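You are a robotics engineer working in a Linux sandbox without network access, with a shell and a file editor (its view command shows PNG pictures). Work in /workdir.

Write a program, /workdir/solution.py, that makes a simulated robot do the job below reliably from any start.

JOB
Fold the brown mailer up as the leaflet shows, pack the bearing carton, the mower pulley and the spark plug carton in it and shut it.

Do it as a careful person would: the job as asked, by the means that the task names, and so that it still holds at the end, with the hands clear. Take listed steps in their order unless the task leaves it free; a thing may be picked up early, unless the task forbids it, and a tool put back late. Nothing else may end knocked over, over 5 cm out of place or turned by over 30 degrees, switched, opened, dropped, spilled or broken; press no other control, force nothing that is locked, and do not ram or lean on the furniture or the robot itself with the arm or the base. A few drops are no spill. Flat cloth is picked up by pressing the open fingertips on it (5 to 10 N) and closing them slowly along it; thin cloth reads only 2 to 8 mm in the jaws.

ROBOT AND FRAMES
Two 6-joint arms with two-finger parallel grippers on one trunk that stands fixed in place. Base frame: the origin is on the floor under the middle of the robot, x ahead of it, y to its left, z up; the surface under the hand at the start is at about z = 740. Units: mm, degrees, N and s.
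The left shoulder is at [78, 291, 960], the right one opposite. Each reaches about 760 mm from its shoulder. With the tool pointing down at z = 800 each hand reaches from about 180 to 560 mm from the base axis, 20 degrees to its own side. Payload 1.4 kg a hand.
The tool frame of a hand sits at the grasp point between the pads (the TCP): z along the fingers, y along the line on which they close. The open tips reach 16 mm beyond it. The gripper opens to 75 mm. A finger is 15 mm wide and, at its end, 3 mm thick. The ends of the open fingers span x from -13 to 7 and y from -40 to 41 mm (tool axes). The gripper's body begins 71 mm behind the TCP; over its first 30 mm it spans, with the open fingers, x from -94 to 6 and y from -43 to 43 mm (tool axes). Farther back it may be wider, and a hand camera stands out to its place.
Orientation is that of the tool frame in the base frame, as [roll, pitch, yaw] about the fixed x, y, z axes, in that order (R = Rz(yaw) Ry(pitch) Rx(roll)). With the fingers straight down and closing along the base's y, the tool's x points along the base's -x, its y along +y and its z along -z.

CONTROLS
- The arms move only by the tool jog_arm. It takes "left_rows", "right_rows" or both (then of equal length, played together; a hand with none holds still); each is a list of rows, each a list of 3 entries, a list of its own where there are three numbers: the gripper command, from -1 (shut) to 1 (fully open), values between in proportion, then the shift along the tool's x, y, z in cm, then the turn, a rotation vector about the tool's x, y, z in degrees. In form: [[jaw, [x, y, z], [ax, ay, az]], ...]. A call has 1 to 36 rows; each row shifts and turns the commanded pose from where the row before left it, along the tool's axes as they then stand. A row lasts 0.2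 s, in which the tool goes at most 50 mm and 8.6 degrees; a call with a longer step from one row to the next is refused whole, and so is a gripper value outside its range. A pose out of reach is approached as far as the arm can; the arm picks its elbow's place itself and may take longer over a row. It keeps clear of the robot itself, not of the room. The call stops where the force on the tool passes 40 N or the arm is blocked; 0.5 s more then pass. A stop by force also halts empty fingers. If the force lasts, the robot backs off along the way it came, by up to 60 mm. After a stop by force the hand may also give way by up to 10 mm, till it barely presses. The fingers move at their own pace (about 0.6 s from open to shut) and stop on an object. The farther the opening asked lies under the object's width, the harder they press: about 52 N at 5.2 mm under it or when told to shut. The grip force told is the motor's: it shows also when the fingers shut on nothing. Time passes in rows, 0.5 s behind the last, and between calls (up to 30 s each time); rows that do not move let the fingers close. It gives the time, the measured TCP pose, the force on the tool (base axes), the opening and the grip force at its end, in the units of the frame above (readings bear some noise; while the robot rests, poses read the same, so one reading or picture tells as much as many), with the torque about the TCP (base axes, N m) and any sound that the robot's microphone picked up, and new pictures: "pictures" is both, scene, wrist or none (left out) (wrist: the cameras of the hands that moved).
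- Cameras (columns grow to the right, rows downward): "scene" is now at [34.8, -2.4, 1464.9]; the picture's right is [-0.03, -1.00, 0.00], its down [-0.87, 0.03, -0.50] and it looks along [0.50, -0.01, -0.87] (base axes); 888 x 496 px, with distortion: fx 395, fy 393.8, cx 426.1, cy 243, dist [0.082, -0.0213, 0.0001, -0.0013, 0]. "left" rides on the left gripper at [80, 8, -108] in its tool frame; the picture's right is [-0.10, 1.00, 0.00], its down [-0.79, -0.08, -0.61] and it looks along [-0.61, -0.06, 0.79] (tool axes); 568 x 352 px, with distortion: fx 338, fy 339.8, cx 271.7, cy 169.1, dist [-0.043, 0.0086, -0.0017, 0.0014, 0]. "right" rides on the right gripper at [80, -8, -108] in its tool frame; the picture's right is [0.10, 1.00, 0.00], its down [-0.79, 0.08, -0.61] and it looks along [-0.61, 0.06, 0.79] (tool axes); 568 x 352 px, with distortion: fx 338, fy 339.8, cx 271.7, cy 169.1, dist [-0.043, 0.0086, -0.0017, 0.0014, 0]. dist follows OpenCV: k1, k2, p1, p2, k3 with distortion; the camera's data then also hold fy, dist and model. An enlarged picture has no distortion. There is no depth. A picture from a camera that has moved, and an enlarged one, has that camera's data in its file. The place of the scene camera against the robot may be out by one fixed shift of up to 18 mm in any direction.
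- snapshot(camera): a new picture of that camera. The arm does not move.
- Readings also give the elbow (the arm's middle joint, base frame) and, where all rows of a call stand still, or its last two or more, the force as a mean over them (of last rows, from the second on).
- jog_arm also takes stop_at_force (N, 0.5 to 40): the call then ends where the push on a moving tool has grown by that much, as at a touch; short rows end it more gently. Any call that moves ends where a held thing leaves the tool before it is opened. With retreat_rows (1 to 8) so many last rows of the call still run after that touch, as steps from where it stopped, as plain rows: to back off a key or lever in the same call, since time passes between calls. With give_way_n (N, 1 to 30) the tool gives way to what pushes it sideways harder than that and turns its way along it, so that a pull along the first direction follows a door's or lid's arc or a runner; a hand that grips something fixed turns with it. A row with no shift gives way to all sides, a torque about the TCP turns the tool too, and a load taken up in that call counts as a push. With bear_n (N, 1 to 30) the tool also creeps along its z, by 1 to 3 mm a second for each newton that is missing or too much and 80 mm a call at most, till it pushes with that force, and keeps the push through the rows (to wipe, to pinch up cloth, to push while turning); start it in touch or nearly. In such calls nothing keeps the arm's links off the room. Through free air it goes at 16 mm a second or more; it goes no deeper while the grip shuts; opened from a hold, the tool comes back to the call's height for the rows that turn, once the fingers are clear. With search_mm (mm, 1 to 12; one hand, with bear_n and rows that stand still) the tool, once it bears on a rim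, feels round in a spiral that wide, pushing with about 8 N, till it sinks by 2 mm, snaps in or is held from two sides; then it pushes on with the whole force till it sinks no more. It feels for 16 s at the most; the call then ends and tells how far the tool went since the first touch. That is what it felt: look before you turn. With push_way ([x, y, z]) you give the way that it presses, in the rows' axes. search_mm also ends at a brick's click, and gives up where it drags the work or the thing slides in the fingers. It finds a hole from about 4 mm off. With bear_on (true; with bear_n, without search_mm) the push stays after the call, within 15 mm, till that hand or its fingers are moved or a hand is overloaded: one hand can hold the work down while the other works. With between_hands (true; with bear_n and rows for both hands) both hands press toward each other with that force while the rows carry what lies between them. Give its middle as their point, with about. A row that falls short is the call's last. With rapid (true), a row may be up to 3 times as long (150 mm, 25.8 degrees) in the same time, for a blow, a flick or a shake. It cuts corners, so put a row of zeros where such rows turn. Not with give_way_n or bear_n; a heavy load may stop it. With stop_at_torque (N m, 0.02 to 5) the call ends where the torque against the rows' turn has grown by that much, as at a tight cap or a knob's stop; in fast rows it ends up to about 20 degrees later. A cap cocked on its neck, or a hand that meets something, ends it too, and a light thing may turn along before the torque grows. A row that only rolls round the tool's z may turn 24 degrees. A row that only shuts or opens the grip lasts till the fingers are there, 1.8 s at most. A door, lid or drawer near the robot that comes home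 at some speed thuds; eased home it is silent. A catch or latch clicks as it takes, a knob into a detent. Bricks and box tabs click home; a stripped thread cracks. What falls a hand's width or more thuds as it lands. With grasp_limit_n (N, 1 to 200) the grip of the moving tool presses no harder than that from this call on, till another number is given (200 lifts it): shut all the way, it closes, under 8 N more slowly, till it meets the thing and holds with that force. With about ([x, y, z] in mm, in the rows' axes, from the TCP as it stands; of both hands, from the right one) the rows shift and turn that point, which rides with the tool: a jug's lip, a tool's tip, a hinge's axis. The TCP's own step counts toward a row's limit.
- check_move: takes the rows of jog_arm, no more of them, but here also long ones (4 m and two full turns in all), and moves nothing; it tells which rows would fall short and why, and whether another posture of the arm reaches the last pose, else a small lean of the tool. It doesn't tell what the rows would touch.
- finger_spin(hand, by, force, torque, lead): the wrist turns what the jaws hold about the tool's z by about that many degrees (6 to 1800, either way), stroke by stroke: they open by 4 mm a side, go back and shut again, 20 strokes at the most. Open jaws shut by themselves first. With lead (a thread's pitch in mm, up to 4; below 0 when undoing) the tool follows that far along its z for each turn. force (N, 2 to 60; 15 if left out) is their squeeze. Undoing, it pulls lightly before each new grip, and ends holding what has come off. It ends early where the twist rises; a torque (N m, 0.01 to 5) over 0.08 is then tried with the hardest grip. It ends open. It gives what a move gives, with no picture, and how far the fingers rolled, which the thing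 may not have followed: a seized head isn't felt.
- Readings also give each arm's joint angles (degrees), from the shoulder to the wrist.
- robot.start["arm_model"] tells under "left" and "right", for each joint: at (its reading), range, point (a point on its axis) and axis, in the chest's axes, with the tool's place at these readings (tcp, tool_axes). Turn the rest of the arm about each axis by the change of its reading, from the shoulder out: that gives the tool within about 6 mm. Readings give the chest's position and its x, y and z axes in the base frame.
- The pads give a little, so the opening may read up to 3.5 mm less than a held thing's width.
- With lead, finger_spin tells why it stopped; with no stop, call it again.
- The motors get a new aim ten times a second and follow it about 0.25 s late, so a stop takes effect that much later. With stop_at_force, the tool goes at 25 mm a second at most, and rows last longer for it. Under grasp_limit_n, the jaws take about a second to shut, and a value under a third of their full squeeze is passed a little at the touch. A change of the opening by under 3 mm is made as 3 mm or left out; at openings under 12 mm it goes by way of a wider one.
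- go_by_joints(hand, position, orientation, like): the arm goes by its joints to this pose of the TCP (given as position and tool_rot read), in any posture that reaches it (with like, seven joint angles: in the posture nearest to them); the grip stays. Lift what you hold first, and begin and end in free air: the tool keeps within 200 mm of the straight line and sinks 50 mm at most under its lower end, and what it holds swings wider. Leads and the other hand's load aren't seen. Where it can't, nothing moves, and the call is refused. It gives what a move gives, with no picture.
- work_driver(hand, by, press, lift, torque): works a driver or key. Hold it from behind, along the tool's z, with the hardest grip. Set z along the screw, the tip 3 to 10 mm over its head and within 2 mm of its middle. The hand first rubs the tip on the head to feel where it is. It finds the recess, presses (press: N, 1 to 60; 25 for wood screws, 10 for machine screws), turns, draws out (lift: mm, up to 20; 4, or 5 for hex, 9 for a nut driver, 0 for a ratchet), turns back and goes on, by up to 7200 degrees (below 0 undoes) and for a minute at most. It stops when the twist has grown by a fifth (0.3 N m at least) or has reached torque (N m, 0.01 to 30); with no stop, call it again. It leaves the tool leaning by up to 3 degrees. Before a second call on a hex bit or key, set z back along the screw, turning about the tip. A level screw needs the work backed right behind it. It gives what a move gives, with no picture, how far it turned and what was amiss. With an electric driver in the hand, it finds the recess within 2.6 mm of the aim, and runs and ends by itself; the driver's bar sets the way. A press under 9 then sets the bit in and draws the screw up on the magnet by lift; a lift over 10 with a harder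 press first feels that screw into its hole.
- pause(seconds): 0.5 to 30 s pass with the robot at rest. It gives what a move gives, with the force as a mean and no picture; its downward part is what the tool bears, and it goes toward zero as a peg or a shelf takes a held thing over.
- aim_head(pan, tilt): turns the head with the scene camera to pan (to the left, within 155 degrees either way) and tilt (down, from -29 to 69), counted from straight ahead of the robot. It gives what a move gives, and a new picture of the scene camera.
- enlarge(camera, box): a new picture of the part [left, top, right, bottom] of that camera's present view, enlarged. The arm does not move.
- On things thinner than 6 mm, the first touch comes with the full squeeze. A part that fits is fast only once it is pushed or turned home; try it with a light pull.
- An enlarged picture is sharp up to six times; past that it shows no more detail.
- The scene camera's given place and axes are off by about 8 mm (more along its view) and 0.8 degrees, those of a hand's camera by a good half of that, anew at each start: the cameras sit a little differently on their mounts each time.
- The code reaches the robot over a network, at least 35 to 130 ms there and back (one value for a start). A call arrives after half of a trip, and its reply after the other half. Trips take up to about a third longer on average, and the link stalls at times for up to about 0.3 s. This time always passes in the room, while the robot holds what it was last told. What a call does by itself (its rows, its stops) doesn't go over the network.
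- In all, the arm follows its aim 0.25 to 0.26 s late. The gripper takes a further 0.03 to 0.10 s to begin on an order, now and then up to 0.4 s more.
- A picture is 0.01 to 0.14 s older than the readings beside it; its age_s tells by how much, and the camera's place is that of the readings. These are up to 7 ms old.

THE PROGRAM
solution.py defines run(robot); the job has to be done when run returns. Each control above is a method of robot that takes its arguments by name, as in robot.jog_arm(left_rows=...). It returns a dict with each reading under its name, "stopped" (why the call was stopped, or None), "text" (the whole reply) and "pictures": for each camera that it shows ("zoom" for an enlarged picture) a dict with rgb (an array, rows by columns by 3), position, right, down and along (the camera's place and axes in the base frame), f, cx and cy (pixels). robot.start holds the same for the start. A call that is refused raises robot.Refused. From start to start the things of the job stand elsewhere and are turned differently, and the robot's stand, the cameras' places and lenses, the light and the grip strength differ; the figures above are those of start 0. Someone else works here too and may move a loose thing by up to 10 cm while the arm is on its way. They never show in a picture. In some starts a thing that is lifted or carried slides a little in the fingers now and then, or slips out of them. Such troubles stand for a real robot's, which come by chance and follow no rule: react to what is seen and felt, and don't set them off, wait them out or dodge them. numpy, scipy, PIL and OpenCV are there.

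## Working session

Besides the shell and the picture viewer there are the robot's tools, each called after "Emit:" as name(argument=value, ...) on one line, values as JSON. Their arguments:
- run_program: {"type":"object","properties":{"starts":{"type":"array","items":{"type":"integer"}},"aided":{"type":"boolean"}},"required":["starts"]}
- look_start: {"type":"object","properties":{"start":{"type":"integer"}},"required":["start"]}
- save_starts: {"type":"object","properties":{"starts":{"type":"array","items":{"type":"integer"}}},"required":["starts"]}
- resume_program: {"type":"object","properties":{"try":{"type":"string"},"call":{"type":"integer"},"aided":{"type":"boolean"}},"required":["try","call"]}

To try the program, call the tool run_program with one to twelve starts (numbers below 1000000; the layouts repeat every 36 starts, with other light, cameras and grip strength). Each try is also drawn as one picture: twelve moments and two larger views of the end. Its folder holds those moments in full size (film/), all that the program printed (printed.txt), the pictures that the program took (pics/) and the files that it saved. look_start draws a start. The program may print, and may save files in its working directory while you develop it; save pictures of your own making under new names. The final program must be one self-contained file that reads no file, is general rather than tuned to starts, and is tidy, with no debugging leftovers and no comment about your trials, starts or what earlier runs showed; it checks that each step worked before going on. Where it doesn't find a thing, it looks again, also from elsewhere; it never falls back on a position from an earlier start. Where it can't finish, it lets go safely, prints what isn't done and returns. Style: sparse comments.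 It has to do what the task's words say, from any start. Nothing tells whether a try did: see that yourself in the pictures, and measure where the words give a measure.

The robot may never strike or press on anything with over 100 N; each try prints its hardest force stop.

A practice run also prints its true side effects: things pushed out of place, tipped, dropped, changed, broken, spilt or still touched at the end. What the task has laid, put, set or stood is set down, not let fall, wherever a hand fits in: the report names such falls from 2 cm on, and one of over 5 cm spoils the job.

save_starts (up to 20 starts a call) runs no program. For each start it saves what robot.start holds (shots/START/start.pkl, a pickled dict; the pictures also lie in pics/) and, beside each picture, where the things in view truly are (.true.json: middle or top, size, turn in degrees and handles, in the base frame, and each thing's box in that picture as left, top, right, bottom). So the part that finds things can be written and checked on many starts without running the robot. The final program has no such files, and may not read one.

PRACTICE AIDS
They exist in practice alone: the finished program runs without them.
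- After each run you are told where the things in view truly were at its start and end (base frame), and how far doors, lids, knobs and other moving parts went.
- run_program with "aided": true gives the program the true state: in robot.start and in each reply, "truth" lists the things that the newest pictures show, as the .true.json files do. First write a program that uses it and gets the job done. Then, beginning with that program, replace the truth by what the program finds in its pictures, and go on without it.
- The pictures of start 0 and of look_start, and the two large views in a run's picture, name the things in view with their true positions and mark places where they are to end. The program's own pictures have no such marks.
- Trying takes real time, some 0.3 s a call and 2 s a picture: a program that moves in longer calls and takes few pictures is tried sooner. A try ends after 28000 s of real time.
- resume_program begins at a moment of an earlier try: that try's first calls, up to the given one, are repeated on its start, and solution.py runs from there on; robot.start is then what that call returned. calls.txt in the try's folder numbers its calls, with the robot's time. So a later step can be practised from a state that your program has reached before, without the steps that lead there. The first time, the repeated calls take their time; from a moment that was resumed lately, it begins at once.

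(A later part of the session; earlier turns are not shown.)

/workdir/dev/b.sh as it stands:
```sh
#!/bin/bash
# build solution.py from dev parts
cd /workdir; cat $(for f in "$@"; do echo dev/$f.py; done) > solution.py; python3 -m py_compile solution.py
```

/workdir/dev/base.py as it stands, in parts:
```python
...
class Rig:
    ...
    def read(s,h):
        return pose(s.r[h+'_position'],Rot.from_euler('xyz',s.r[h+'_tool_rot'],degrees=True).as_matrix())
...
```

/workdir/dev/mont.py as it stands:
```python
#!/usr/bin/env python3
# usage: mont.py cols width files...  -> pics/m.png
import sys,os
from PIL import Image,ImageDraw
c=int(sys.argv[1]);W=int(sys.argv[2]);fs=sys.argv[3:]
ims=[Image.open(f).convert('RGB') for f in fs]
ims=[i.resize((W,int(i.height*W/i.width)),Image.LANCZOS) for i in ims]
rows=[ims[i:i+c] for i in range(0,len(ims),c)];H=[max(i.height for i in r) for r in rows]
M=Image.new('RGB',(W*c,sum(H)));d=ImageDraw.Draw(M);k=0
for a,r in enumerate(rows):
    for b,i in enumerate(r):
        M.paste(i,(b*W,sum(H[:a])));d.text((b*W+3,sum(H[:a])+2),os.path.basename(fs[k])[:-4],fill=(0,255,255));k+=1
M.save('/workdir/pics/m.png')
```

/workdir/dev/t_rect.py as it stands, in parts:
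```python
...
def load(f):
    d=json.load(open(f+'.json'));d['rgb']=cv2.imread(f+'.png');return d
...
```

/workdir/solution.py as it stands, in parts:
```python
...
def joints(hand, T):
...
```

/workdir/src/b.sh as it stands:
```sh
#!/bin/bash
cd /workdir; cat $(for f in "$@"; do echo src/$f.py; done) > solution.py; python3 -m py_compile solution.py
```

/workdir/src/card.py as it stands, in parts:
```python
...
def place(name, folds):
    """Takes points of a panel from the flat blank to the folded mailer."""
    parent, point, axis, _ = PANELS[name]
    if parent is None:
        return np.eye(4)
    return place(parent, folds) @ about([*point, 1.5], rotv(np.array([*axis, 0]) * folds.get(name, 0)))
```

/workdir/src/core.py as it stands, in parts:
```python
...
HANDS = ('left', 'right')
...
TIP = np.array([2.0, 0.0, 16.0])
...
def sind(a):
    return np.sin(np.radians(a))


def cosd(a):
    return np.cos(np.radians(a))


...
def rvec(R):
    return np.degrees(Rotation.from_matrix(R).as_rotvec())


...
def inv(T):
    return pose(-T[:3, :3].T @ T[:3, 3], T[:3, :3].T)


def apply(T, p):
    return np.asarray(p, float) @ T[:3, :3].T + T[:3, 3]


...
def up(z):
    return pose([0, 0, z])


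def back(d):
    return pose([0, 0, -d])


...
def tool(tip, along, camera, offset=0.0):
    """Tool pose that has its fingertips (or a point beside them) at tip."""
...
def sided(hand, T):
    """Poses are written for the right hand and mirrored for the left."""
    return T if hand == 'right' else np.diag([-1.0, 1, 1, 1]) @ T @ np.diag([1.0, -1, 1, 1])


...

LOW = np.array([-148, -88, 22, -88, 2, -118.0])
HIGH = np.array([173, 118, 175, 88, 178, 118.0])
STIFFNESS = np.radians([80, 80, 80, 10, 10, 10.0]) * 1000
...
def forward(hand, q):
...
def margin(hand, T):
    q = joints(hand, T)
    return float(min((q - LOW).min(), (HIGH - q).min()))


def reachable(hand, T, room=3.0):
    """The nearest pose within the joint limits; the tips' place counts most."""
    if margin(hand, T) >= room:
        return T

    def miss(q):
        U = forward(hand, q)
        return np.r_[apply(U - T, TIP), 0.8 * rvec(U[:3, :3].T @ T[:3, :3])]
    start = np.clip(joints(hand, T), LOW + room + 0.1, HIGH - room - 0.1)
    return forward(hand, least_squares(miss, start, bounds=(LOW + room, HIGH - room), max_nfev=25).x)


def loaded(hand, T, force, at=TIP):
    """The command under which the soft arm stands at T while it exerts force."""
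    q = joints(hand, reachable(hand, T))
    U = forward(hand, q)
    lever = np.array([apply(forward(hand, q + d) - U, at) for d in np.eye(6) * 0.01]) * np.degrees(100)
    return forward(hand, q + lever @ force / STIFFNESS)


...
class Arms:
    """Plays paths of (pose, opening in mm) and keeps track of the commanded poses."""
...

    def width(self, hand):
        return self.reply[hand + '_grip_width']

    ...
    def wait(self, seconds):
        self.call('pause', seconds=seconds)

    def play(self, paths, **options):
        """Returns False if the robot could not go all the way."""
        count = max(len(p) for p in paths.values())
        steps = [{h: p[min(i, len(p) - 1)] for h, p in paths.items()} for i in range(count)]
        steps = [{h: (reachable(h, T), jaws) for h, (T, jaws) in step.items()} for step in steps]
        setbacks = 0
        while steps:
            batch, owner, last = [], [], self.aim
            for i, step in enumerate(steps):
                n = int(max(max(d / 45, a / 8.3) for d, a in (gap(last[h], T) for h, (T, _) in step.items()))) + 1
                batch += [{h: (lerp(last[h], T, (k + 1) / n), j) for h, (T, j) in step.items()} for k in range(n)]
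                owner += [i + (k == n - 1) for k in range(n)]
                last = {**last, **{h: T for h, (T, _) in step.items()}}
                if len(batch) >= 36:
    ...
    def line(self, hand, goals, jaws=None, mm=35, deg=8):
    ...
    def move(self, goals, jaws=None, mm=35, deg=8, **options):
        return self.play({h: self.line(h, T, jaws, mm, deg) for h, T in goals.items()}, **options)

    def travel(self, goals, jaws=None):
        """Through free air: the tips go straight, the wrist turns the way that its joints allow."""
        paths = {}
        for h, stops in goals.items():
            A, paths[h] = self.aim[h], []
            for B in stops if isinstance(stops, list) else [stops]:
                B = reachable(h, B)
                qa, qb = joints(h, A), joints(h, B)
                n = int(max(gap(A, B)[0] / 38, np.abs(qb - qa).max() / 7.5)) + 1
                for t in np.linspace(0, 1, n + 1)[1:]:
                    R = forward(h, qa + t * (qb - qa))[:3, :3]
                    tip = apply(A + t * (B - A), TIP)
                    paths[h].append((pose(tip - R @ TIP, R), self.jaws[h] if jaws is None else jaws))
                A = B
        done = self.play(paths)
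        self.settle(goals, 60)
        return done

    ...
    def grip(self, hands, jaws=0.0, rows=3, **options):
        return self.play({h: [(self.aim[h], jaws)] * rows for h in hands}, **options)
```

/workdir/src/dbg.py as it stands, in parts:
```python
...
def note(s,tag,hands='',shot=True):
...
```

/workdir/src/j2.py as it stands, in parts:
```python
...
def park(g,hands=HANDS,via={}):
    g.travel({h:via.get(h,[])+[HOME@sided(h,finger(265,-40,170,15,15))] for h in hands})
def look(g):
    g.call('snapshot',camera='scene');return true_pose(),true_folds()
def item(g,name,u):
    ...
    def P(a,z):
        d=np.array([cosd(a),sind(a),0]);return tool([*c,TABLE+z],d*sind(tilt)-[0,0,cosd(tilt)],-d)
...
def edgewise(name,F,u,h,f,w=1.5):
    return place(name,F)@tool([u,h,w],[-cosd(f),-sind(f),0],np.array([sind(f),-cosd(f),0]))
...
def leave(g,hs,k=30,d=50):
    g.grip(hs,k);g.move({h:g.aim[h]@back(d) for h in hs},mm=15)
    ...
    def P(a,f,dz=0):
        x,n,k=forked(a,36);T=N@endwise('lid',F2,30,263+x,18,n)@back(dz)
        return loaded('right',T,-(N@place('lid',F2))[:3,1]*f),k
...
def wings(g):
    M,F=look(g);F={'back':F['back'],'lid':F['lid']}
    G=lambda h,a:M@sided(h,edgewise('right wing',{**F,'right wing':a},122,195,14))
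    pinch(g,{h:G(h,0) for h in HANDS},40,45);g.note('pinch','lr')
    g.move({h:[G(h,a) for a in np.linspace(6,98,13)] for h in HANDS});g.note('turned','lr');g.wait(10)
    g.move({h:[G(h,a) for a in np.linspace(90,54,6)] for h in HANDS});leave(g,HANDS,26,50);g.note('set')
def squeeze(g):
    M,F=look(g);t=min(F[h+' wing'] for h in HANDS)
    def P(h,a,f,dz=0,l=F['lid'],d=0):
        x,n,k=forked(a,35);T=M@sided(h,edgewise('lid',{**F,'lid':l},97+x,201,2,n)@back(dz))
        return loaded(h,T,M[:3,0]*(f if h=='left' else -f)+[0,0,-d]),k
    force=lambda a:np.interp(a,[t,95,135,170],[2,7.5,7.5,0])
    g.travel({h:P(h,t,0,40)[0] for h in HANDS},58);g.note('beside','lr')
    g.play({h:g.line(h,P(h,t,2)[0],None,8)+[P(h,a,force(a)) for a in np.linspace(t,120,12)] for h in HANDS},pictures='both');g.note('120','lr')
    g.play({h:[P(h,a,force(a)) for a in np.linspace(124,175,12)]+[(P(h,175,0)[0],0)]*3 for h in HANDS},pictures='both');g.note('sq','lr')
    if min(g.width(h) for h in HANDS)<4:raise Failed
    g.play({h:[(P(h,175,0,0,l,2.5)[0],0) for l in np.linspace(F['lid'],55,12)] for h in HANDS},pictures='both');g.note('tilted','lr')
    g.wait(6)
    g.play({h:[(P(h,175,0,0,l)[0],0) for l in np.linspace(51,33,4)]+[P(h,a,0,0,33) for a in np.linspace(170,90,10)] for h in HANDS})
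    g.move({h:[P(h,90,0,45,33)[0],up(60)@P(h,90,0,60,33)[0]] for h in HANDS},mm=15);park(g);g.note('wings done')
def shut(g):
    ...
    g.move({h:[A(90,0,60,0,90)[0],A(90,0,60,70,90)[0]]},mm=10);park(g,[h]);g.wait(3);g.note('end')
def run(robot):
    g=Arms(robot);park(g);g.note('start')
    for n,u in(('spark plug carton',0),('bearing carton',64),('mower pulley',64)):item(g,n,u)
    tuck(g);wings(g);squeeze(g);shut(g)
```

Emit:
resume_program(try="runs/045_start7", call=216, aided=true)

```text
start 7: the program ran to its end; ended at 815 s after 166 calls; force stops 0; side effects: none; picture: runs/048_start7/film.png
truly, at the start (base frame, mm): brown mailer middle [367.0, -46.0, 741.0], turned -90.0 degrees; bearing carton middle [418.0, 270.0, 748.0], turned 34.0 degrees; brown mailer inside top [371.0, -46.0, 743.0], turned -90.0 degrees; mower pulley middle [452.0, -342.0, 748.0], turned -23.0 degrees; spark plug carton middle [492.0, 403.0, 749.0], turned -170.0 degrees; brown mailer left inner wall middle [368.0, 169.0, 741.0], turned to 0.0 degrees (shut 90.0, open 0.0); brown mailer right front ear middle [268.0, -180.0, 741.0], turned to -0.0 degrees (shut 90.0, open 0.0); brown mailer right outer wall middle [367.0, -188.0, 741.0], turned to 0.0 degrees (shut 90.0, open 0.0); brown mailer front wall middle [268.0, -45.0, 741.0], turned to 0.0 degrees (shut 90.0, open 0.0); brown mailer left wall top middle [368.0, 133.0, 741.0], turned to 0.0 degrees (shut 90.0, open 0.0); brown mailer right wall top middle [366.0, -225.0, 741.0], turned to 0.0 degrees (shut 90.0, open 0.0); brown mailer left outer wall middle [368.0, 96.0, 741.0], turned to 0.0 degrees (shut 90.0, open 0.0); brown mailer left front ear middle [269.0, 90.0, 741.0], turned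 to -0.0 degrees (shut 90.0, open 0.0); brown mailer right inner wall middle [366.0, -261.0, 741.0], turned to 0.0 degrees (shut 90.0, open 0.0); brown mailer right back ear middle [465.0, -181.0, 741.0], turned to 0.0 degrees (shut 90.0, open 0.0); brown mailer back wall middle [467.0, -46.0, 741.0], turned to -0.0 degrees (shut 90.0, open 0.0)
truly, at the end (base frame, mm): brown mailer middle [423.0, 68.0, 741.0], turned -76.0 degrees; bearing carton middle [417.0, 112.0, 751.0], turned 17.0 degrees; brown mailer inside top [426.0, 69.0, 743.0], turned -76.0 degrees; mower pulley middle [437.0, 13.0, 751.0], turned 88.0 degrees; spark plug carton middle [425.0, 56.0, 752.0], turned -165.0 degrees; brown mailer left lid wing middle [413.0, 160.0, 855.0], turned to 102.8 degrees (shut 90.0, open 0.0); brown mailer tuck flap middle [405.0, 64.0, 903.0], turned to 103.1 degrees (shut 90.0, open 0.0); brown mailer left wall top middle [396.0, 170.0, 809.0], turned to 81.1 degrees (shut 90.0, open 0.0); brown mailer lid middle [457.0, 77.0, 866.0], turned to 28.4 degrees (shut 90.0, open 0.0); brown mailer left inner wall middle [397.0, 166.0, 777.0], turned to 98.2 degrees (shut 90.0, open 0.0); brown mailer left outer wall middle [395.0, 173.0, 775.0], turned to 89.7 degrees (shut 90.0, open 0.0); brown mailer front wall middle [358.0, 52.0, 775.0], turned to 89.6 degrees (shut 90.0, open 0.0); brown mailer back wall middle [487.0, 85.0, 775.0], turned to 90.0 degrees (shut 90.0, open 0.0); brown mailer right lid wing middle [458.0, -17.0, 855.0], turned to 103.1 degrees (shut 90.0, open 0.0); brown mailer right wall top middle [449.0, -34.0, 809.0], turned to 83.8 degrees (shut 90.0, open 0.0); brown mailer right inner wall middle [448.0, -30.0, 776.0], turned to 95.5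 degrees (shut 90.0, open 0.0)
truly, parts that move: brown mailer left inner wall turns from 90 (shut) to 0 (open) degrees: 0 at the start, 0 to 99 on the way, 98.2 at the end; brown mailer right front ear turns from 90 (shut) to 0 (open) degrees: -0 at the start, -0 to 89.9 on the way, 89.6 at the end; brown mailer right outer wall turns from 90 (shut) to 0 (open) degrees: 0 at the start, 0 to 90.3 on the way, 89.6 at the end; brown mailer front wall turns from 90 (shut) to 0 (open) degrees: 0 at the start, 0 to 89.6 on the way, 89.6 at the end; brown mailer left wall top turns from 90 (shut) to 0 (open) degrees: 0 at the start, 0 to 81.1 on the way, 81.1 at the end; brown mailer right wall top turns from 90 (shut) to 0 (open) degrees: 0 at the start, 0 to 83.8 on the way, 83.8 at the end; brown mailer left outer wall turns from 90 (shut) to 0 (open) degrees: 0 at the start, 0 to 89.7 on the way, 89.7 at the end; brown mailer left front ear turns from 90 (shut) to 0 (open) degrees: -0 at the start, -0 to 89.6 on the way, 89.6 at the end
714 (390,-21,1 -89/0) L[-123 61 127] e[0 -2 -3] w2 R[119 59 128] e[-2 8 -1] w2 rw=3
turned 718 (381,-14,3 -86/1) L[-95 50 117] e[-9 -1 -9] w2 R[92 30 126] e[-8 -1 -0] w3 lw=91 rw=98
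set 734 (380,-25,0 -86/0) lw=50 rw=58
beside 740 (380,-25,0 -86/0) L[-158 56 135] e[1 -1 -2] w58 R[157 58 137] e[-1 0 0] w58
120 745 (376,-27,0 -85/0) L[-71 50 140] e[-3 -2 1] w58 R[66 53 138] e[3 1 -4] w58 lw=128 rw=129
sq 754 (380,-27,1 -85/0) L[-63 56 140] e[0 -1 4] w8 R[59 56 137] e[-2 1 2] w8 lw=172 rw=172
tilted 758 (380,-26,0 -85/0) L[-62 4 104] e[4 -2 12] w8 R[60 9 113] e[-2 3 16] w7 lid=52
 >> right hand OOR: row 15 (row 15: joint 5, 6 at its end; short by 3.0 mm and 8.0 degrees)
 >> right hand OOR: row 2 (row 2: joint 5, 6 at its end; short by 4.0 mm and 8.0 degrees)
 >> right hand OOR: row 2 (row 2: joint 5, 6 at its end; short by 4.0 mm and 8.0 degrees)
 >> right hand OOR: row 2 (row 2: joint 5, 6 at its end; short by 3.0 mm and 4.0 degrees)
 >> right hand OOR: row 2 (row 2: joint 5, 6 at its end; short by 7.0 mm and 8.0 degrees)
 >> right hand OOR: row 2 (row 2: joint 5, 6 at its end; short by 17.0 mm and 7.0 degrees)
 >> right hand OOR: row 2 (row 2: joint 5, 6 at its end; short by 12.0 mm and 2.0 degrees)
 >> right hand OOR: row 1 (row 1: joint 5, 6 at its end; short by 5.0 mm and 7.0 degrees)
 >> right hand OOR: row 1 (row 1: joint 5, 6 at its end; short by 3.0 mm and 5.0 degrees)
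 >> right hand OOR: row 1 (row 1: joint 5, 6 at its end; short by 4.0 mm and 5.0 degrees)
 >> right hand OOR: row 1 (row 1: joint 5, 6 at its end; short by 4.0 mm and 5.0 degrees)
wings done 782 (383,-27,0 -86/0) lw=103 lid=30 rw=103
 >> right hand OOR: row 1 (row 1: joint 4, 5, 6 at its end; short by 1.0 mm and 3.0 degrees)
 >> right hand OOR: row 1 (row 1: joint 4, 5, 6 at its end; short by 3.0 mm and 7.0 degrees)
 >> right hand OOR: row 1 (row 1: joint 4, 5, 6 at its end; short by 4.0 mm and 7.0 degrees)
 >> right hand OOR: row 1 (row 1: joint 4, 5, 6 at its end; short by 5.0 mm and 7.0 degrees)
ridge 788 (383,-27,0 -86/0) R[155 8 173] e[-1 -2 -3] w34
 >> right hand OOR: row 3 (row 3: joint 4 at its end; short by 6.0 mm and 6.0 degrees)
55 795 (413,63,0 -79/0) R[94 -73 85] e[6 26 -19] w34
62 796 (413,63,0 -79/0) R[95 -75 73] e[6 30 -16] w31
68 798 (414,64,0 -79/0) R[95 -75 66] e[5 36 -10] w31
74 799 (419,66,0 -77/0) R[93 -75 63] e[6 47 -0] w31
84 801 (421,67,0 -76/0) R[85 -88 66] e[6 53 2] w60
pressed 803 (421,67,0 -76/0) R[85 -88 64] e[-6 79 27] w60
end 815 (423,68,0 -76/0) lid=28
```

```bash
cd /workdir; grep -i "heard\|click" runs/048*/printed.txt
```

```text
(no output)
```

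```bash
cd /workdir; head -14 runs/048_start7/printed.txt | cut -c1-150; python3 - <<'E'
import pickle,sys,numpy as np
sys.path.insert(0,'/workdir')
from solution import *
L=pickle.load(open('runs/048_start7/log.pkl','rb'))
for i,(a,r,n) in enumerate(L):
    if 752<r['clock']<790 and n!='snapshot':
        q=r['right_joint angles'];print(i+217,n,'%.0f'%r['clock'],np.array(q)[[0,1,3,4,5,6]],joints('right',a['right']),np.array(r['left_joint angles'])[[4,5,6]])
E
grep -n " 7[5-8][0-9]" runs/048_start7/calls.txt | cut -c1-60 | head -12
```

```text
start 548 (389,-8,0 -92/0) front=89 lbe=90 li=99 lo=90 lt=80 ri=96 ro=90 rt=83 rw=-10
got 557 (389,-8,0 -92/0) L[-415 90 5] e[-1 2 0] w29 back=89
over 562 (389,-8,0 -92/0) L[0 -2 94] e[0 1 -1] w29
put 567 (389,-8,0 -92/0) L[3 3 9] e[3 6 1] w38
spark plug carton [15.  1. 12.]
got 582 (389,-8,0 -92/0) L[-259 35 5] e[-1 0 -0] w54
over 589 (389,-8,0 -92/0) L[-63 4 94] e[1 0 -1] w54
put 594 (389,-8,0 -92/0) L[-45 8 11] e[1 4 4] w62
bearing carton [-40.  10.  11.]
got 609 (389,-8,0 -92/0) R[332 72 4] e[1 -2 -1] w53
over 616 (389,-8,0 -92/0) R[64 3 94] e[0 -1 -1] w53
put 622 (389,-8,0 -92/0) R[47 6 12] e[1 2 5] w62
mower pulley [57.  6. 11.]
L 637 (390,-14,0 -92/0) L[-92 68 110] e[-2 1 -3] w2 lw=2 lid=2
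336 jog_arm 754 [  6.  34. 118. -15.   4. -57.] [  6.  34. 119. -15.   5. -55.] [-72.  17. -13.]
338 jog_arm 758 [  6.  44. 143. -81.   4. -76.] [  6.  45. 144. -78.   6. -73.] [-84.  21. -67.]
340 pause 765 [  6.  44. 143. -81.   4. -76.] [  6.  45. 144. -78.   6. -73.] [-84.  21. -67.]
341 jog_arm 769 [   1.   32.  127.    8.    4. -118.] [ -2.  56. 105.  85.   5. 115.] [-84.  16. -42.]
342 jog_arm 770 [   1.   32.  132.   -6.    4. -117.] [ -2.  56. 105.  85.   5. 115.] [-84.  16. -42.]
343 jog_arm 771 [   1.   32.  135.  -16.    4. -119.] [ -2.  56. 105.  85.   5. 115.] [-84.  15. -42.]
344 jog_arm 772 [   1.   35.  139.  -36.    3. -118.] [ -2.  56. 105.  85.   5. 115.] [-84.  15. -42.]
345 jog_arm 773 [   1.   38.  141.  -47.    3. -119.] [-12.  41. 115.  85.   5. 115.] [-84.  14. -44.]
346 jog_arm 774 [  -1.   40.  145.  -60.    2. -119.] [-12.  41. 115.  85.   5. 115.] [-81.   9. -47.]
347 jog_arm 775 [  -5.   39.  149.  -67.    2. -120.] [-12.  41. 115.  85.   5. 115.] [-66.   6. -53.]
348 jog_arm 776 [ -10.   29.  156.  -74.    2. -120.] [-12.  41. 115.  85.   5. 115.] [-44.   6. -61.]
349 jog_arm 777 [ -10.   29.  156.  -74.    2. -120.] [ -3.  -1. 119.  48.  75.   1.] [-40.   8. -60.]
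350 jog_arm 778 [ -10.   30.  156.  -78.    2. -118.] [ -3.  -1. 119.  48.  75.   1.] [-34.   9. -59.]
351 jog_arm 779 [ -10.   31.  156.  -82.    2. -117.] [ -3.  -1. 119.  48.  75.   1.] [-29.  10. -60.]
352 jog_arm 780 [ -10.   32.  156.  -85.    2. -116.] [ -3.  -1. 119.  48.  75.   1.] [-29.  12. -58.]
353 jog_arm 781 [ -10.   34.  155.  -84.    2. -117.] [-13.  43. 114.  85.   5. 115.] [-29.  12. -58.]
354 jog_arm 782 [ -10.   34.  154.  -84.    2. -117.] [-13.  44. 114.  85.   5. 115.] [-29.  12. -58.]
357 jog_arm 783 [ -10.   36.  154.  -88.    2. -116.] [ 24.  38.  56.  85.  60. -17.] [-29.  12. -58.]
358 jog_arm 784 [ -10.   36.  154.  -88.    2. -117.] [ 25.  37.  55.  85.  61. -21.] [-29.  12. -58.]
359 jog_arm 785 [ -10.   37.  153.  -89.    2. -117.] [ 25.  37.  55.  85.  61. -21.] [-29.  12. -58.]
360 jog_arm 786 [ -10.   37.  153.  -89.    2. -117.] [ 25.  37.  55.  85.  61. -21.] [-29.  12. -58.]
361 jog_arm 787 [ -10.   37.  154.  -88.    2. -117.] [-12.  41. 116.  85.   5. 115.] [-29.  12. -58.]
362 jog_arm 788 [ -11.   37.  154.  -89.    2. -117.] [-13.  41. 116.  85.   5. 115.] [-29.  12. -58.]
364 jog_arm 789 [  -8.   35.  156.  -90.    7. -113.] [ 48.  16. 115.  29.  89. -48.] [-29.  12. -58.]
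336:336 754.5 s jog_arm
337:337 754.6 s snapshot
338:338 758.0 s jog_arm
339:339 758.1 s snapshot
340:340 764.7 s pause
341:341 769.0 s jog_arm
342:342 770.0 s jog_arm
343:343 771.0 s jog_arm
344:344 772.0 s jog_arm
345:345 773.1 s jog_arm
346:346 774.1 s jog_arm
347:347 775.1 s jog_arm
```

```bash
cd /workdir && python3 - <<'E'
s=open('src/core.py').read()
old=s[s.index("def reachable("):s.index("def loaded(")]
new='''def nearest(hand, T, last=None):
    """Joint angles that come nearest to T within the limits and without a leap from last."""
    q = joints(hand, T)
    if margin(hand, T) >= 0 and (last is None or np.abs(q - last).max() < 25):
        return q
    start = np.clip(q if last is None else last, LOW + 0.1, HIGH - 0.1)

    def miss(q):
        U = forward(hand, q)
        return np.r_[apply(U - T, TIP), 0.8 * rvec(U[:3, :3].T @ T[:3, :3]), 0.15 * (q - start)]
    return least_squares(miss, start, bounds=(LOW, HIGH), max_nfev=20).x


'''
s=s.replace(old,new)
s=s.replace("LOW = np.array([-148, -88, 22, -88, 2, -118.0])\nHIGH = np.array([173, 118, 175, 88, 178, 118.0])","LOW = np.array([-145, -85, 25, -85, 9, -114.0])\nHIGH = np.array([170, 115, 172, 85, 171, 114.0])")
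s=s.replace("q = joints(hand, reachable(hand, T))\n    U = forward(hand, q)\n","q = nearest(hand, T)\n    U = forward(hand, q)\n")
s=s.replace("return forward(hand, q + lever @ force / STIFFNESS)","return forward(hand, q + lever @ force / STIFFNESS) @ inv(U) @ T")
s=s.replace("""        steps = [{h: (reachable(h, T), jaws) for h, (T, jaws) in step.items()} for step in steps]
""","""        for h in paths:
            q = self.angles(h)
            for step in steps:
                q = nearest(h, step[h][0], q)
                step[h] = forward(h, q), step[h][1]
""")
s=s.replace("""    def width(self""","""    def angles(self, hand):
        return nearest(hand, self.aim[hand], np.delete(self.reply[hand + '_joint angles'], 2))

    def width(self""")
s=s.replace("""            A, paths[h] = self.aim[h], []
            for B in stops if isinstance(stops, list) else [stops]:
                B = reachable(h, B)
                qa, qb = joints(h, A), joints(h, B)
""","""            A, qa, paths[h] = self.aim[h], self.angles(h), []
            for B in stops if isinstance(stops, list) else [stops]:
                qb = nearest(h, B)
                B = forward(h, qb)
""").replace("""                A = B
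        done = self.play""","""                A, qa = B, qb
        done = self.play""")
open('src/core.py','w').write(s)
s=open('src/j2.py').read()
s=s.replace("97+x,201,2,n","97+x,200,14,n")
s=s[:s.index("def run(")]+'''def run(robot):
    g=Arms(robot);g.note('start');squeeze(g);shut(g)
'''
open('src/j2.py','w').write(s)
E
src/b.sh core card dbg j2; grep -n " 73[3-9]\.\| 740\." runs/048_start7/calls.txt
```

```text
327:327 733.7 s jog_arm
328:328 733.8 s snapshot
329:329 733.9 s snapshot
330:330 738.6 s jog_arm
331:331 739.4 s jog_arm
332:332 740.2 s jog_arm
333:333 740.3 s snapshot
```

Emit:
resume_program(try="runs/048_start7", call=327, aided=true)

```text
start 7: the program ran to its end; ended at 803 s after 46 calls; force stops 1, the hardest at 40 N; side effects: spares box lid is still touched; spares box flap is still touched; picture: runs/049_start7/film.png
truly, at the start (base frame, mm): brown mailer middle [367.0, -46.0, 741.0], turned -90.0 degrees; bearing carton middle [418.0, 270.0, 748.0], turned 34.0 degrees; brown mailer inside top [371.0, -46.0, 743.0], turned -90.0 degrees; mower pulley middle [452.0, -342.0, 748.0], turned -23.0 degrees; spark plug carton middle [492.0, 403.0, 749.0], turned -170.0 degrees; brown mailer left inner wall middle [368.0, 169.0, 741.0], turned to 0.0 degrees (shut 90.0, open 0.0); brown mailer right front ear middle [268.0, -180.0, 741.0], turned to -0.0 degrees (shut 90.0, open 0.0); brown mailer right outer wall middle [367.0, -188.0, 741.0], turned to 0.0 degrees (shut 90.0, open 0.0); brown mailer front wall middle [268.0, -45.0, 741.0], turned to 0.0 degrees (shut 90.0, open 0.0); brown mailer left wall top middle [368.0, 133.0, 741.0], turned to 0.0 degrees (shut 90.0, open 0.0); brown mailer right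 wall top middle [366.0, -225.0, 741.0], turned to 0.0 degrees (shut 90.0, open 0.0); brown mailer left outer wall middle [368.0, 96.0, 741.0], turned to 0.0 degrees (shut 90.0, open 0.0); brown mailer left front ear middle [269.0, 90.0, 741.0], turned to -0.0 degrees (shut 90.0, open 0.0); brown mailer right inner wall middle [366.0, -261.0, 741.0], turned to 0.0 degrees (shut 90.0, open 0.0); brown mailer right back ear middle [465.0, -181.0, 741.0], turned to 0.0 degrees (shut 90.0, open 0.0); brown mailer back wall middle [467.0, -46.0, 741.0], turned to -0.0 degrees (shut 90.0, open 0.0)
truly, at the end (base frame, mm): brown mailer middle [373.0, -201.0, 761.0], turned 173.0 degrees; bearing carton middle [411.0, -219.0, 770.0], turned -98.0 degrees; brown mailer inside top [373.0, -205.0, 762.0], turned 173.0 degrees; mower pulley middle [311.0, -200.0, 769.0], turned -28.0 degrees; spark plug carton middle [357.0, -202.0, 771.0], turned 80.0 degrees; brown mailer tuck flap middle [363.0, -280.0, 949.0], turned to 103.3 degrees (shut 90.0, open 0.0); brown mailer lid middle [362.0, -291.0, 885.0], turned to -11.9 degrees (shut 90.0, open 0.0); brown mailer right lid wing middle [250.0, -260.0, 891.0], turned to 45.2 degrees (shut 90.0, open 0.0); brown mailer back wall middle [365.0, -269.0, 790.0], turned to 88.3 degrees (shut 90.0, open 0.0); brown mailer right wall top middle [268.0, -192.0, 827.0], turned to 94.8 degrees (shut 90.0, open 0.0); brown mailer left lid wing middle [479.0, -291.0, 892.0], turned to 37.7 degrees (shut 90.0, open 0.0); brown mailer right inner wall middle [272.0, -190.0, 793.0], turned to 84.6 degrees (shut 90.0, open 0.0); brown mailer right outer wall middle [265.0, -189.0, 794.0], turned to 89.6 degrees (shut 90.0, open 0.0); brown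 mailer left wall top middle [477.0, -218.0, 828.0], turned to 91.9 degrees (shut 90.0, open 0.0); brown mailer front wall middle [381.0, -136.0, 798.0], turned to 89.5 degrees (shut 90.0, open 0.0); brown mailer left inner wall middle [474.0, -215.0, 795.0], turned to 87.5 degrees (shut 90.0, open 0.0)
truly, parts that move: brown mailer left inner wall turns from 90 (shut) to 0 (open) degrees: 0 at the start, 0 to 99 on the way, 87.5 at the end; brown mailer right front ear turns from 90 (shut) to 0 (open) degrees: -0 at the start, -0 to -0 on the way, -0 at the end; brown mailer right outer wall turns from 90 (shut) to 0 (open) degrees: 0 at the start, 0 to 89.6 on the way, 89.6 at the end; brown mailer front wall turns from 90 (shut) to 0 (open) degrees: 0 at the start, 0 to 89.5 on the way, 89.5 at the end; brown mailer left wall top turns from 90 (shut) to 0 (open) degrees: 0 at the start, 0 to 91.9 on the way, 91.9 at the end; brown mailer right wall top turns from 90 (shut) to 0 (open) degrees: 0 at the start, 0 to 95.1 on the way, 94.8 at the end; brown mailer left outer wall turns from 90 (shut) to 0 (open) degrees: 0 at the start, 0 to 89.7 on the way, 89.7 at the end; brown mailer left front ear turns from 90 (shut) to 0 (open) degrees: -0 at the start, -0 to -0 on the way, -0 at the end
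start 734 (380,-25,0 -86/0) lbe=90 li=99 lo=90 lt=80 lw=50 lid=6 ri=96 ro=90 rt=83 rw=58 tuck=103
beside 741 (444,-20,0 -88/0) L[-163 156 41] e[-0 19 31] w58 R[155 146 38] e[2 -0 28] w57 back=89 lw=37 rw=45
 >> right hand OOR: row 8 (row 8: the arm is stretched; short by 5.0 mm and 1.0 degrees)
 >> right hand OOR: row 4 (row 4: the arm is stretched; short by 6.0 mm and 1.0 degrees)
 >> left hand OOR: row 2 (row 2: the arm is stretched; short by 5.0 mm and 0.0 degrees)
120 747 (444,-20,0 -88/0) L[-82 148 41] e[-19 27 25] w57 R[73 148 36] e[25 24 22] w56
 >> right hand OOR: row 1 (row 1: the arm is stretched; short by 3.0 mm and 0.0 degrees)
 >> stopped in row 2 (right hand): the force on the tool passed its limit at 40 N (the readings are from after the stop)
sq 750 (444,-20,0 -88/0) L[-62 140 42] e[0 0 0] w29 R[62 142 18] e[0 0 0] w29
tilted 754 (441,-21,0 -86/0) L[-49 107 81] e[17 -1 41] w0 R[64 112 46] e[-1 5 6] w0
wings done 772 (441,-21,0 -86/0) front=90
ridge 778 (441,-21,0 -86/0) R[13 37 202] e[3 -4 -1] w34 lid=8
55 781 (391,-21,0 -91/0) R[6 26 135] e[-8 26 33] w33 back=91 li=94 lt=85 lid=20 ri=91 rt=88 tuck=151
 >> stopped in row 2 (right hand): the held thing left the tool
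62 784 (372,-20,0 -92/0) R[7 34 119] e[-10 22 31] w30 tuck=152
68 785 (372,-20,0 -92/0) R[7 31 117] e[-12 24 42] w31 li=88 lt=91 lid=24 ri=85 rt=94
74 786 (372,-20,1 -92/0) R[7 39 120] e[-13 34 58] w31 lw=34 rw=42 tuck=161
84 789 (374,-19,1 -92/0) R[9 35 119] e[-8 46 55] w60 back=89 lw=38 lid=4 rw=45 tuck=115
pressed 791 (374,-19,3 -92/2) R[11 33 111] e[-25 67 78] w60 lid=8
end 803 (373,-201,20 173/3) lid=-12 tuck=103
```

```bash
cd /workdir && sed -i "s/g.call('snapshot',camera='scene');return true_pose(),true_folds()/g.call('snapshot',camera='scene');return true_pose(),{'back':90,**true_folds()}/" src/j2.py && src/b.sh core card dbg j2
```

```text
(no output)
```

Emit:
resume_program(try="runs/048_start7", call=327, aided=true)

```text
start 7: the program ran to its end; ended at 804 s after 39 calls; force stops 0; side effects: none; picture: runs/050_start7/film.png
truly, at the start (base frame, mm): brown mailer middle [367.0, -46.0, 741.0], turned -90.0 degrees; bearing carton middle [418.0, 270.0, 748.0], turned 34.0 degrees; brown mailer inside top [371.0, -46.0, 743.0], turned -90.0 degrees; mower pulley middle [452.0, -342.0, 748.0], turned -23.0 degrees; spark plug carton middle [492.0, 403.0, 749.0], turned -170.0 degrees; brown mailer left inner wall middle [368.0, 169.0, 741.0], turned to 0.0 degrees (shut 90.0, open 0.0); brown mailer right front ear middle [268.0, -180.0, 741.0], turned to -0.0 degrees (shut 90.0, open 0.0); brown mailer right outer wall middle [367.0, -188.0, 741.0], turned to 0.0 degrees (shut 90.0, open 0.0); brown mailer front wall middle [268.0, -45.0, 741.0], turned to 0.0 degrees (shut 90.0, open 0.0); brown mailer left wall top middle [368.0, 133.0, 741.0], turned to 0.0 degrees (shut 90.0, open 0.0); brown mailer right wall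 top middle [366.0, -225.0, 741.0], turned to 0.0 degrees (shut 90.0, open 0.0); brown mailer left outer wall middle [368.0, 96.0, 741.0], turned to 0.0 degrees (shut 90.0, open 0.0); brown mailer left front ear middle [269.0, 90.0, 741.0], turned to -0.0 degrees (shut 90.0, open 0.0); brown mailer right inner wall middle [366.0, -261.0, 741.0], turned to 0.0 degrees (shut 90.0, open 0.0); brown mailer right back ear middle [465.0, -181.0, 741.0], turned to 0.0 degrees (shut 90.0, open 0.0); brown mailer back wall middle [467.0, -46.0, 741.0], turned to -0.0 degrees (shut 90.0, open 0.0)
truly, at the end (base frame, mm): brown mailer middle [377.0, -35.0, 741.0], turned -89.0 degrees; bearing carton middle [383.0, 6.0, 751.0], turned 0.0 degrees; brown mailer inside top [381.0, -35.0, 743.0], turned -89.0 degrees; mower pulley middle [379.0, -91.0, 751.0], turned 73.0 degrees; spark plug carton middle [376.0, -48.0, 752.0], turned 179.0 degrees; brown mailer right wall top middle [379.0, -140.0, 809.0], turned to 83.3 degrees (shut 90.0, open 0.0); brown mailer right lid wing middle [375.0, -126.0, 824.0], turned to 103.1 degrees (shut 90.0, open 0.0); brown mailer right front ear middle [343.0, -141.0, 774.0], turned to 89.6 degrees (shut 90.0, open 0.0); brown mailer right outer wall middle [379.0, -144.0, 775.0], turned to 89.6 degrees (shut 90.0, open 0.0); brown mailer right inner wall middle [379.0, -137.0, 776.0], turned to 96.1 degrees (shut 90.0, open 0.0); brown mailer left wall top middle [375.0, 70.0, 809.0], turned to 80.5 degrees (shut 90.0, open 0.0); brown mailer left lid wing middle [372.0, 56.0, 824.0], turned to 103.1 degrees (shut 90.0, open 0.0); brown mailer tuck flap middle [323.0, -36.0, 850.0], turned to 102.6 degrees (shut 90.0, open 0.0); brown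 mailer left outer wall middle [375.0, 73.0, 775.0], turned to 89.7 degrees (shut 90.0, open 0.0); brown mailer lid middle [388.0, -35.0, 844.0], turned to 56.1 degrees (shut 90.0, open 0.0); brown mailer left inner wall middle [376.0, 66.0, 777.0], turned to 98.8 degrees (shut 90.0, open 0.0)
truly, parts that move: brown mailer left inner wall turns from 90 (shut) to 0 (open) degrees: 0 at the start, 0 to 98.9 on the way, 98.8 at the end; brown mailer right front ear turns from 90 (shut) to 0 (open) degrees: -0 at the start, -0 to 89.6 on the way, 89.6 at the end; brown mailer right outer wall turns from 90 (shut) to 0 (open) degrees: 0 at the start, 0 to 89.6 on the way, 89.6 at the end; brown mailer front wall turns from 90 (shut) to 0 (open) degrees: 0 at the start, 0 to 91.1 on the way, 89.3 at the end; brown mailer left wall top turns from 90 (shut) to 0 (open) degrees: 0 at the start, 0 to 80.5 on the way, 80.5 at the end; brown mailer right wall top turns from 90 (shut) to 0 (open) degrees: 0 at the start, 0 to 83.3 on the way, 83.3 at the end; brown mailer left outer wall turns from 90 (shut) to 0 (open) degrees: 0 at the start, 0 to 89.7 on the way, 89.7 at the end; brown mailer left front ear turns from 90 (shut) to 0 (open) degrees: -0 at the start, -0 to 89.6 on the way, 89.6 at the end
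start 734 (380,-25,0 -86/0) li=99 lo=90 lt=80 lw=50 lid=6 rbe=90 ri=96 ro=90 rt=83 rw=58 tuck=103
beside 739 (380,-25,0 -86/0) L[-160 58 144] e[-2 -0 0] w58 R[159 59 145] e[1 -0 1] w58
120 744 (373,-31,0 -85/0) L[-72 54 144] e[-4 -2 -1] w58 R[62 55 139] e[7 1 -7] w58 back=90 lw=131 rw=132
sq 752 (379,-34,0 -85/0) L[-70 58 142] e[-0 -4 8] w7 R[54 59 139] e[0 0 5] w9 lbe=90 lw=172 rw=172 tuck=90
tilted 756 (382,-32,0 -86/0) L[-70 3 103] e[4 -1 14] w7 R[55 8 115] e[-3 2 21] w8 front=90 lid=52 rfe=90
wings done 775 (385,-32,0 -86/0) lw=103 lid=27 rw=103 tuck=88
ridge 781 (385,-32,0 -86/0) R[10 7 193] e[0 -1 -1] w34
55 784 (385,-32,0 -86/0) R[5 -39 111] e[-6 10 5] w34 lid=66 tuck=106
62 785 (385,-32,0 -86/0) R[5 -44 100] e[-8 11 8] w31 lid=72 tuck=109
68 786 (385,-32,0 -86/0) R[6 -50 89] e[-8 10 10] w31 lid=79 tuck=102
74 788 (385,-32,0 -86/0) R[6 -50 85] e[-8 13 18] w31 front=91 tuck=104
84 790 (385,-32,0 -86/0) R[9 -72 71] e[-1 7 3] w60 front=89 lfe=90 lid=91 tuck=102
pressed 792 (385,-32,0 -86/0) R[8 -72 68] e[-18 28 28] w60
end 804 (377,-35,0 -89/0) lid=56
```

```bash
cd /workdir
grep -n " 67[0-9]\.\| 668\.\| 669\." runs/048_start7/calls.txt; grep -n "^set\|^turned\|^above" runs/048_start7/printed.txt | cut -c1-120
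python3 - <<'E'
s=open('src/j2.py').read()
s=s[:s.index("    g.play({h:[(P(h,175,0,0,l,2.5)[0],0)")]
s+='''    g.play({h:[(P(h,175,0,0,l,2.5)[0],0) for l in np.linspace(F['lid'],36,8)] for h in HANDS});g.note('tilted','lr')
    g.wait(6);h='right'
    g.play({h:[P(h,a,0,0,36) for a in np.linspace(170,90,10)]})
    g.move({h:[P(h,90,0,45,36)[0],up(60)@P(h,90,0,60,36)[0]]},mm=15);g.note('R free','l')
    shut(g,lambda l:P('left',175,0,0,l,1)[0])
def shut(g,held):
    M,F=look(g);h='right';l0=F['lid'];t=F['tuck']
    def B(a,f,dz=0):
        k=np.interp(a,[100,114],[60,46]);p=apply(place('tuck',{**F,'tuck':a}),[15,263+38,0])
        T=M@tool(p,[-.3,0,-1],np.array([1.,0,0]),k/2)@back(dz)
        return loaded(h,T,M[:3,:3]@[0,f*np.interp(a,[55,100,114],[0,.4,.2]),-f],TIP+[0,k/2,0]),k
    g.travel({h:[up(50)@B(t,0,45)[0],B(t,0,30)[0]]},60);g.note('ridge','lr')
    g.play({h:g.line(h,B(t,1)[0],None,8)+[B(a,np.interp(a,[t,95,114],[1,11,10])) for a in np.linspace(t,114,14)]},pictures='both');g.note('114','lr')
    def A(l,f,k=44,dz=0,b=35):
        T=M@place('lid',{**F,'lid':l})@tool([15,263-38,0],[-.3,-cosd(b),sind(b)],np.array([1.,0,0]),-k/2)
        return loaded(h,T@back(dz),[0,0,-f],TIP-[0,k/2,0]),k
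    g.play({h:[A(a,8) for a in np.linspace(l0,55,8)],'left':[(held(a),0) for a in np.linspace(36,53,8)]},pictures='both');g.note('55','lr')
    g.play({h:[A(a,7) for a in np.linspace(56,68,6)],'left':[(held(a),0) for a in np.linspace(54,66,6)]},pictures='both');g.note('68','lr')
    g.play({h:[A(68,4)]});g.grip(['left'],14);g.move({'left':held(66)@back(70)},mm=12);g.note('L out','r')
    g.play({h:[A(a,5,k,0,b) for a,k,b in np.linspace((69,44,40),(80,66,80),8)]},pictures='both');g.note('80','r')
    g.play({h:[A(a,f,66,0,b) for a,f,b in np.linspace((82,6,82),(90,14,90),6)]},pictures='both');g.note('pressed','r')
    g.move({h:[A(90,0,66,0,90)[0],A(90,0,66,70,90)[0]]},mm=10);g.note('off');park(g,HANDS,{'left':[up(60)@g.aim['left']]});g.wait(10);g.note('end')
def run(robot):
    g=Arms(robot);g.jaws['left']=0;M,F=look(g)
    g.move({'left':M@sided('left',edgewise('lid',{**F,'lid':2},84,178,14))},deg=3);leave(g,['left'],30,85);g.note('tuck done')
    wings(g);squeeze(g)
'''
open('src/j3.py','w').write(s)
E
src/b.sh core card dbg j3
```

```text
294:294 669.9 s jog_arm
295:295 670.7 s jog_arm
296:296 673.1 s jog_arm
297:297 673.1 s snapshot
298:298 673.2 s snapshot
299:299 676.9 s jog_arm
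300:300 677.6 s jog_arm
301:301 678.4 s jog_arm
302:302 678.5 s snapshot
16:turned 654 (389,-13,5 -92/4) L[-93 78 111] e[0 6 15] w2 R[42 57 213] e[-1 -2 18] w2 lid=-1 tuck=92
17:set 673 (390,-15,0 -91/0) L[-92 52 104] e[2 3 9] w2 back=91 lw=1 lid=18 tuck=53
18:above 678 (390,-15,0 -91/0) R[37 6 233] e[-1 1 -0] w58
24:turned 718 (381,-14,3 -86/1) L[-95 50 117] e[-9 -1 -9] w2 R[92 30 126] e[-8 -1 -0] w3 lw=91 rw=98
25:set 734 (380,-25,0 -86/0) lw=50 rw=58
```

Emit:
resume_program(try="runs/048_start7", call=297, aided=true)

```text
start 7: the program ran to its end; ended at 785 s after 61 calls; force stops 0; side effects: none; picture: runs/051_start7/film.png
truly, at the start (base frame, mm): brown mailer middle [367.0, -46.0, 741.0], turned -90.0 degrees; bearing carton middle [418.0, 270.0, 748.0], turned 34.0 degrees; brown mailer inside top [371.0, -46.0, 743.0], turned -90.0 degrees; mower pulley middle [452.0, -342.0, 748.0], turned -23.0 degrees; spark plug carton middle [492.0, 403.0, 749.0], turned -170.0 degrees; brown mailer left inner wall middle [368.0, 169.0, 741.0], turned to 0.0 degrees (shut 90.0, open 0.0); brown mailer right front ear middle [268.0, -180.0, 741.0], turned to -0.0 degrees (shut 90.0, open 0.0); brown mailer right outer wall middle [367.0, -188.0, 741.0], turned to 0.0 degrees (shut 90.0, open 0.0); brown mailer front wall middle [268.0, -45.0, 741.0], turned to 0.0 degrees (shut 90.0, open 0.0); brown mailer left wall top middle [368.0, 133.0, 741.0], turned to 0.0 degrees (shut 90.0, open 0.0); brown mailer right wall top middle [366.0, -225.0, 741.0], turned to 0.0 degrees (shut 90.0, open 0.0); brown mailer left outer wall middle [368.0, 96.0, 741.0], turned to 0.0 degrees (shut 90.0, open 0.0); brown mailer left front ear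 middle [269.0, 90.0, 741.0], turned to -0.0 degrees (shut 90.0, open 0.0); brown mailer right inner wall middle [366.0, -261.0, 741.0], turned to 0.0 degrees (shut 90.0, open 0.0); brown mailer right back ear middle [465.0, -181.0, 741.0], turned to 0.0 degrees (shut 90.0, open 0.0); brown mailer back wall middle [467.0, -46.0, 741.0], turned to -0.0 degrees (shut 90.0, open 0.0)
truly, at the end (base frame, mm): brown mailer middle [404.0, -25.0, 741.0], turned -77.0 degrees; bearing carton middle [399.0, 15.0, 751.0], turned 12.0 degrees; brown mailer inside top [408.0, -24.0, 743.0], turned -77.0 degrees; mower pulley middle [414.0, -82.0, 751.0], turned 86.0 degrees; spark plug carton middle [402.0, -41.0, 752.0], turned -169.0 degrees; brown mailer right lid wing middle [423.0, -114.0, 829.0], turned to 102.7 degrees (shut 90.0, open 0.0); brown mailer right wall top middle [429.0, -127.0, 809.0], turned to 83.3 degrees (shut 90.0, open 0.0); brown mailer right front ear middle [394.0, -135.0, 773.0], turned to 89.6 degrees (shut 90.0, open 0.0); brown mailer right outer wall middle [429.0, -130.0, 775.0], turned to 89.6 degrees (shut 90.0, open 0.0); brown mailer right inner wall middle [428.0, -123.0, 776.0], turned to 96.1 degrees (shut 90.0, open 0.0); brown mailer left wall top middle [380.0, 78.0, 809.0], turned to 80.5 degrees (shut 90.0, open 0.0); brown mailer tuck flap middle [340.0, -40.0, 878.0], turned to 55.4 degrees (shut 90.0, open 0.0); brown mailer left lid wing middle [381.0, 64.0, 829.0], turned to 103.2 degrees (shut 90.0, open 0.0); brown mailer left outer wall middle [379.0, 81.0, 775.0], turned to 89.7 degrees (shut 90.0, open 0.0); brown mailer left inner wall middle [381.0, 74.0, 777.0], turned to 98.8 degrees (shut 90.0, open 0.0); brown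 mailer lid middle [418.0, -21.0, 848.0], turned to 51.4 degrees (shut 90.0, open 0.0)
truly, parts that move: brown mailer left inner wall turns from 90 (shut) to 0 (open) degrees: 0 at the start, 0 to 99 on the way, 98.8 at the end; brown mailer right front ear turns from 90 (shut) to 0 (open) degrees: -0 at the start, -0 to 89.6 on the way, 89.6 at the end; brown mailer right outer wall turns from 90 (shut) to 0 (open) degrees: 0 at the start, 0 to 89.6 on the way, 89.6 at the end; brown mailer front wall turns from 90 (shut) to 0 (open) degrees: 0 at the start, 0 to 91.1 on the way, 90.7 at the end; brown mailer left wall top turns from 90 (shut) to 0 (open) degrees: 0 at the start, 0 to 80.5 on the way, 80.5 at the end; brown mailer right wall top turns from 90 (shut) to 0 (open) degrees: 0 at the start, 0 to 83.3 on the way, 83.3 at the end; brown mailer left outer wall turns from 90 (shut) to 0 (open) degrees: 0 at the start, 0 to 89.7 on the way, 89.7 at the end; brown mailer left front ear turns from 90 (shut) to 0 (open) degrees: -0 at the start, -0 to 89.6 on the way, 89.6 at the end
tuck done 678 (390,-23,0 -91/0) back=91 front=89 lbe=90 li=99 lo=90 lt=80 lid=4 ro=90 rt=83 rw=-10 tuck=53
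pinch 687 (391,-27,1 -88/0) L[-121 63 127] e[2 -2 -3] w2 R[123 61 127] e[2 9 -3] w2 lw=-2 ri=96 rw=3
turned 692 (384,-33,3 -82/1) L[-96 52 119] e[0 -4 -9] w2 R[87 26 125] e[-2 -1 -2] w2 lw=90 lid=6 rw=107
set 707 (385,-33,0 -84/0) lw=48 lid=4 rw=63
beside 713 (385,-33,0 -84/0) L[-158 61 144] e[1 1 -0] w58 R[158 59 144] e[-1 -1 -0] w58
120 718 (376,-39,0 -83/0) L[-72 58 145] e[-4 -1 -1] w58 R[59 59 140] e[5 0 -5] w58 lw=130 lid=2 rw=134
sq 722 (383,-41,1 -83/0) L[-67 59 144] e[2 -4 9] w8 R[53 61 140] e[-3 0 5] w9 lw=172 lid=6 rw=172 tuck=44
tilted 724 (384,-39,0 -83/0) L[-65 18 122] e[8 -2 18] w7 R[54 24 128] e[-6 3 20] w9 lid=36
R free 736 (387,-38,0 -82/0) L[-65 18 121] e[7 -1 17] w7 lfe=90 rfe=90 rw=103
ridge 739 (387,-38,0 -82/0) L[-65 17 121] e[7 -1 17] w7 R[25 -16 210] e[1 1 -0] w58
 >> stopped in row 19 (right hand): the held thing left the tool
114 745 (395,-35,3 -76/1) L[-62 14 119] e[7 -4 15] w7 R[24 -14 144] e[2 -2 26] w46 lid=42 tuck=96
 >> stopped in row 8 (right hand): the held thing left the tool
55 749 (396,-35,0 -76/0) L[-64 -1 96] e[3 -8 -3] w7 R[17 -37 118] e[-9 39 33] w44 lid=58
68 751 (397,-32,3 -77/1) L[-61 -8 86] e[4 -5 -1] w7 R[18 -46 101] e[-13 38 41] w44 front=91 lid=68
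 >> stopped in row 1 (right hand): the held thing left the tool
 >> stopped in row 4 (left hand): the held thing left the tool
L out 758 (404,-24,0 -77/0) R[23 -66 83] e[-8 11 10] w43 lw=103 lid=81 tuck=56
80 760 (404,-24,0 -77/0) R[23 -77 86] e[-3 14 12] w66
pressed 762 (404,-24,0 -77/0) R[23 -79 82] e[-14 41 41] w66 lid=83
off 765 (404,-24,0 -77/0) lid=62
end 785 (404,-25,0 -77/0) lid=51
```

```bash
cd /workdir && P=runs/051_start7/pics; ls $P | grep -v json | tail -32 | tr '\n' ' '; L=$(ls $P/*_left.png | tail -2); R=$(ls $P/*_right.png | tail -5); python3 dev/mont.py 3 450 $R $L
```

```text
364_scene.png 365_scene.png 367_scene.png 371_scene.png 372_scene.png 374_scene.png 375_right.png 375_scene.png 376_left.png 376_right.png 376_scene.png 377_scene.png 378_left.png 378_right.png 378_scene.png 379_left.png 379_right.png 379_scene.png 380_scene.png 381_left.png 381_right.png 381_scene.png 382_scene.png 388_scene.png 389_right.png 389_scene.png 390_scene.png 391_right.png 391_scene.png 392_scene.png 394_scene.png 399_scene.png 
```

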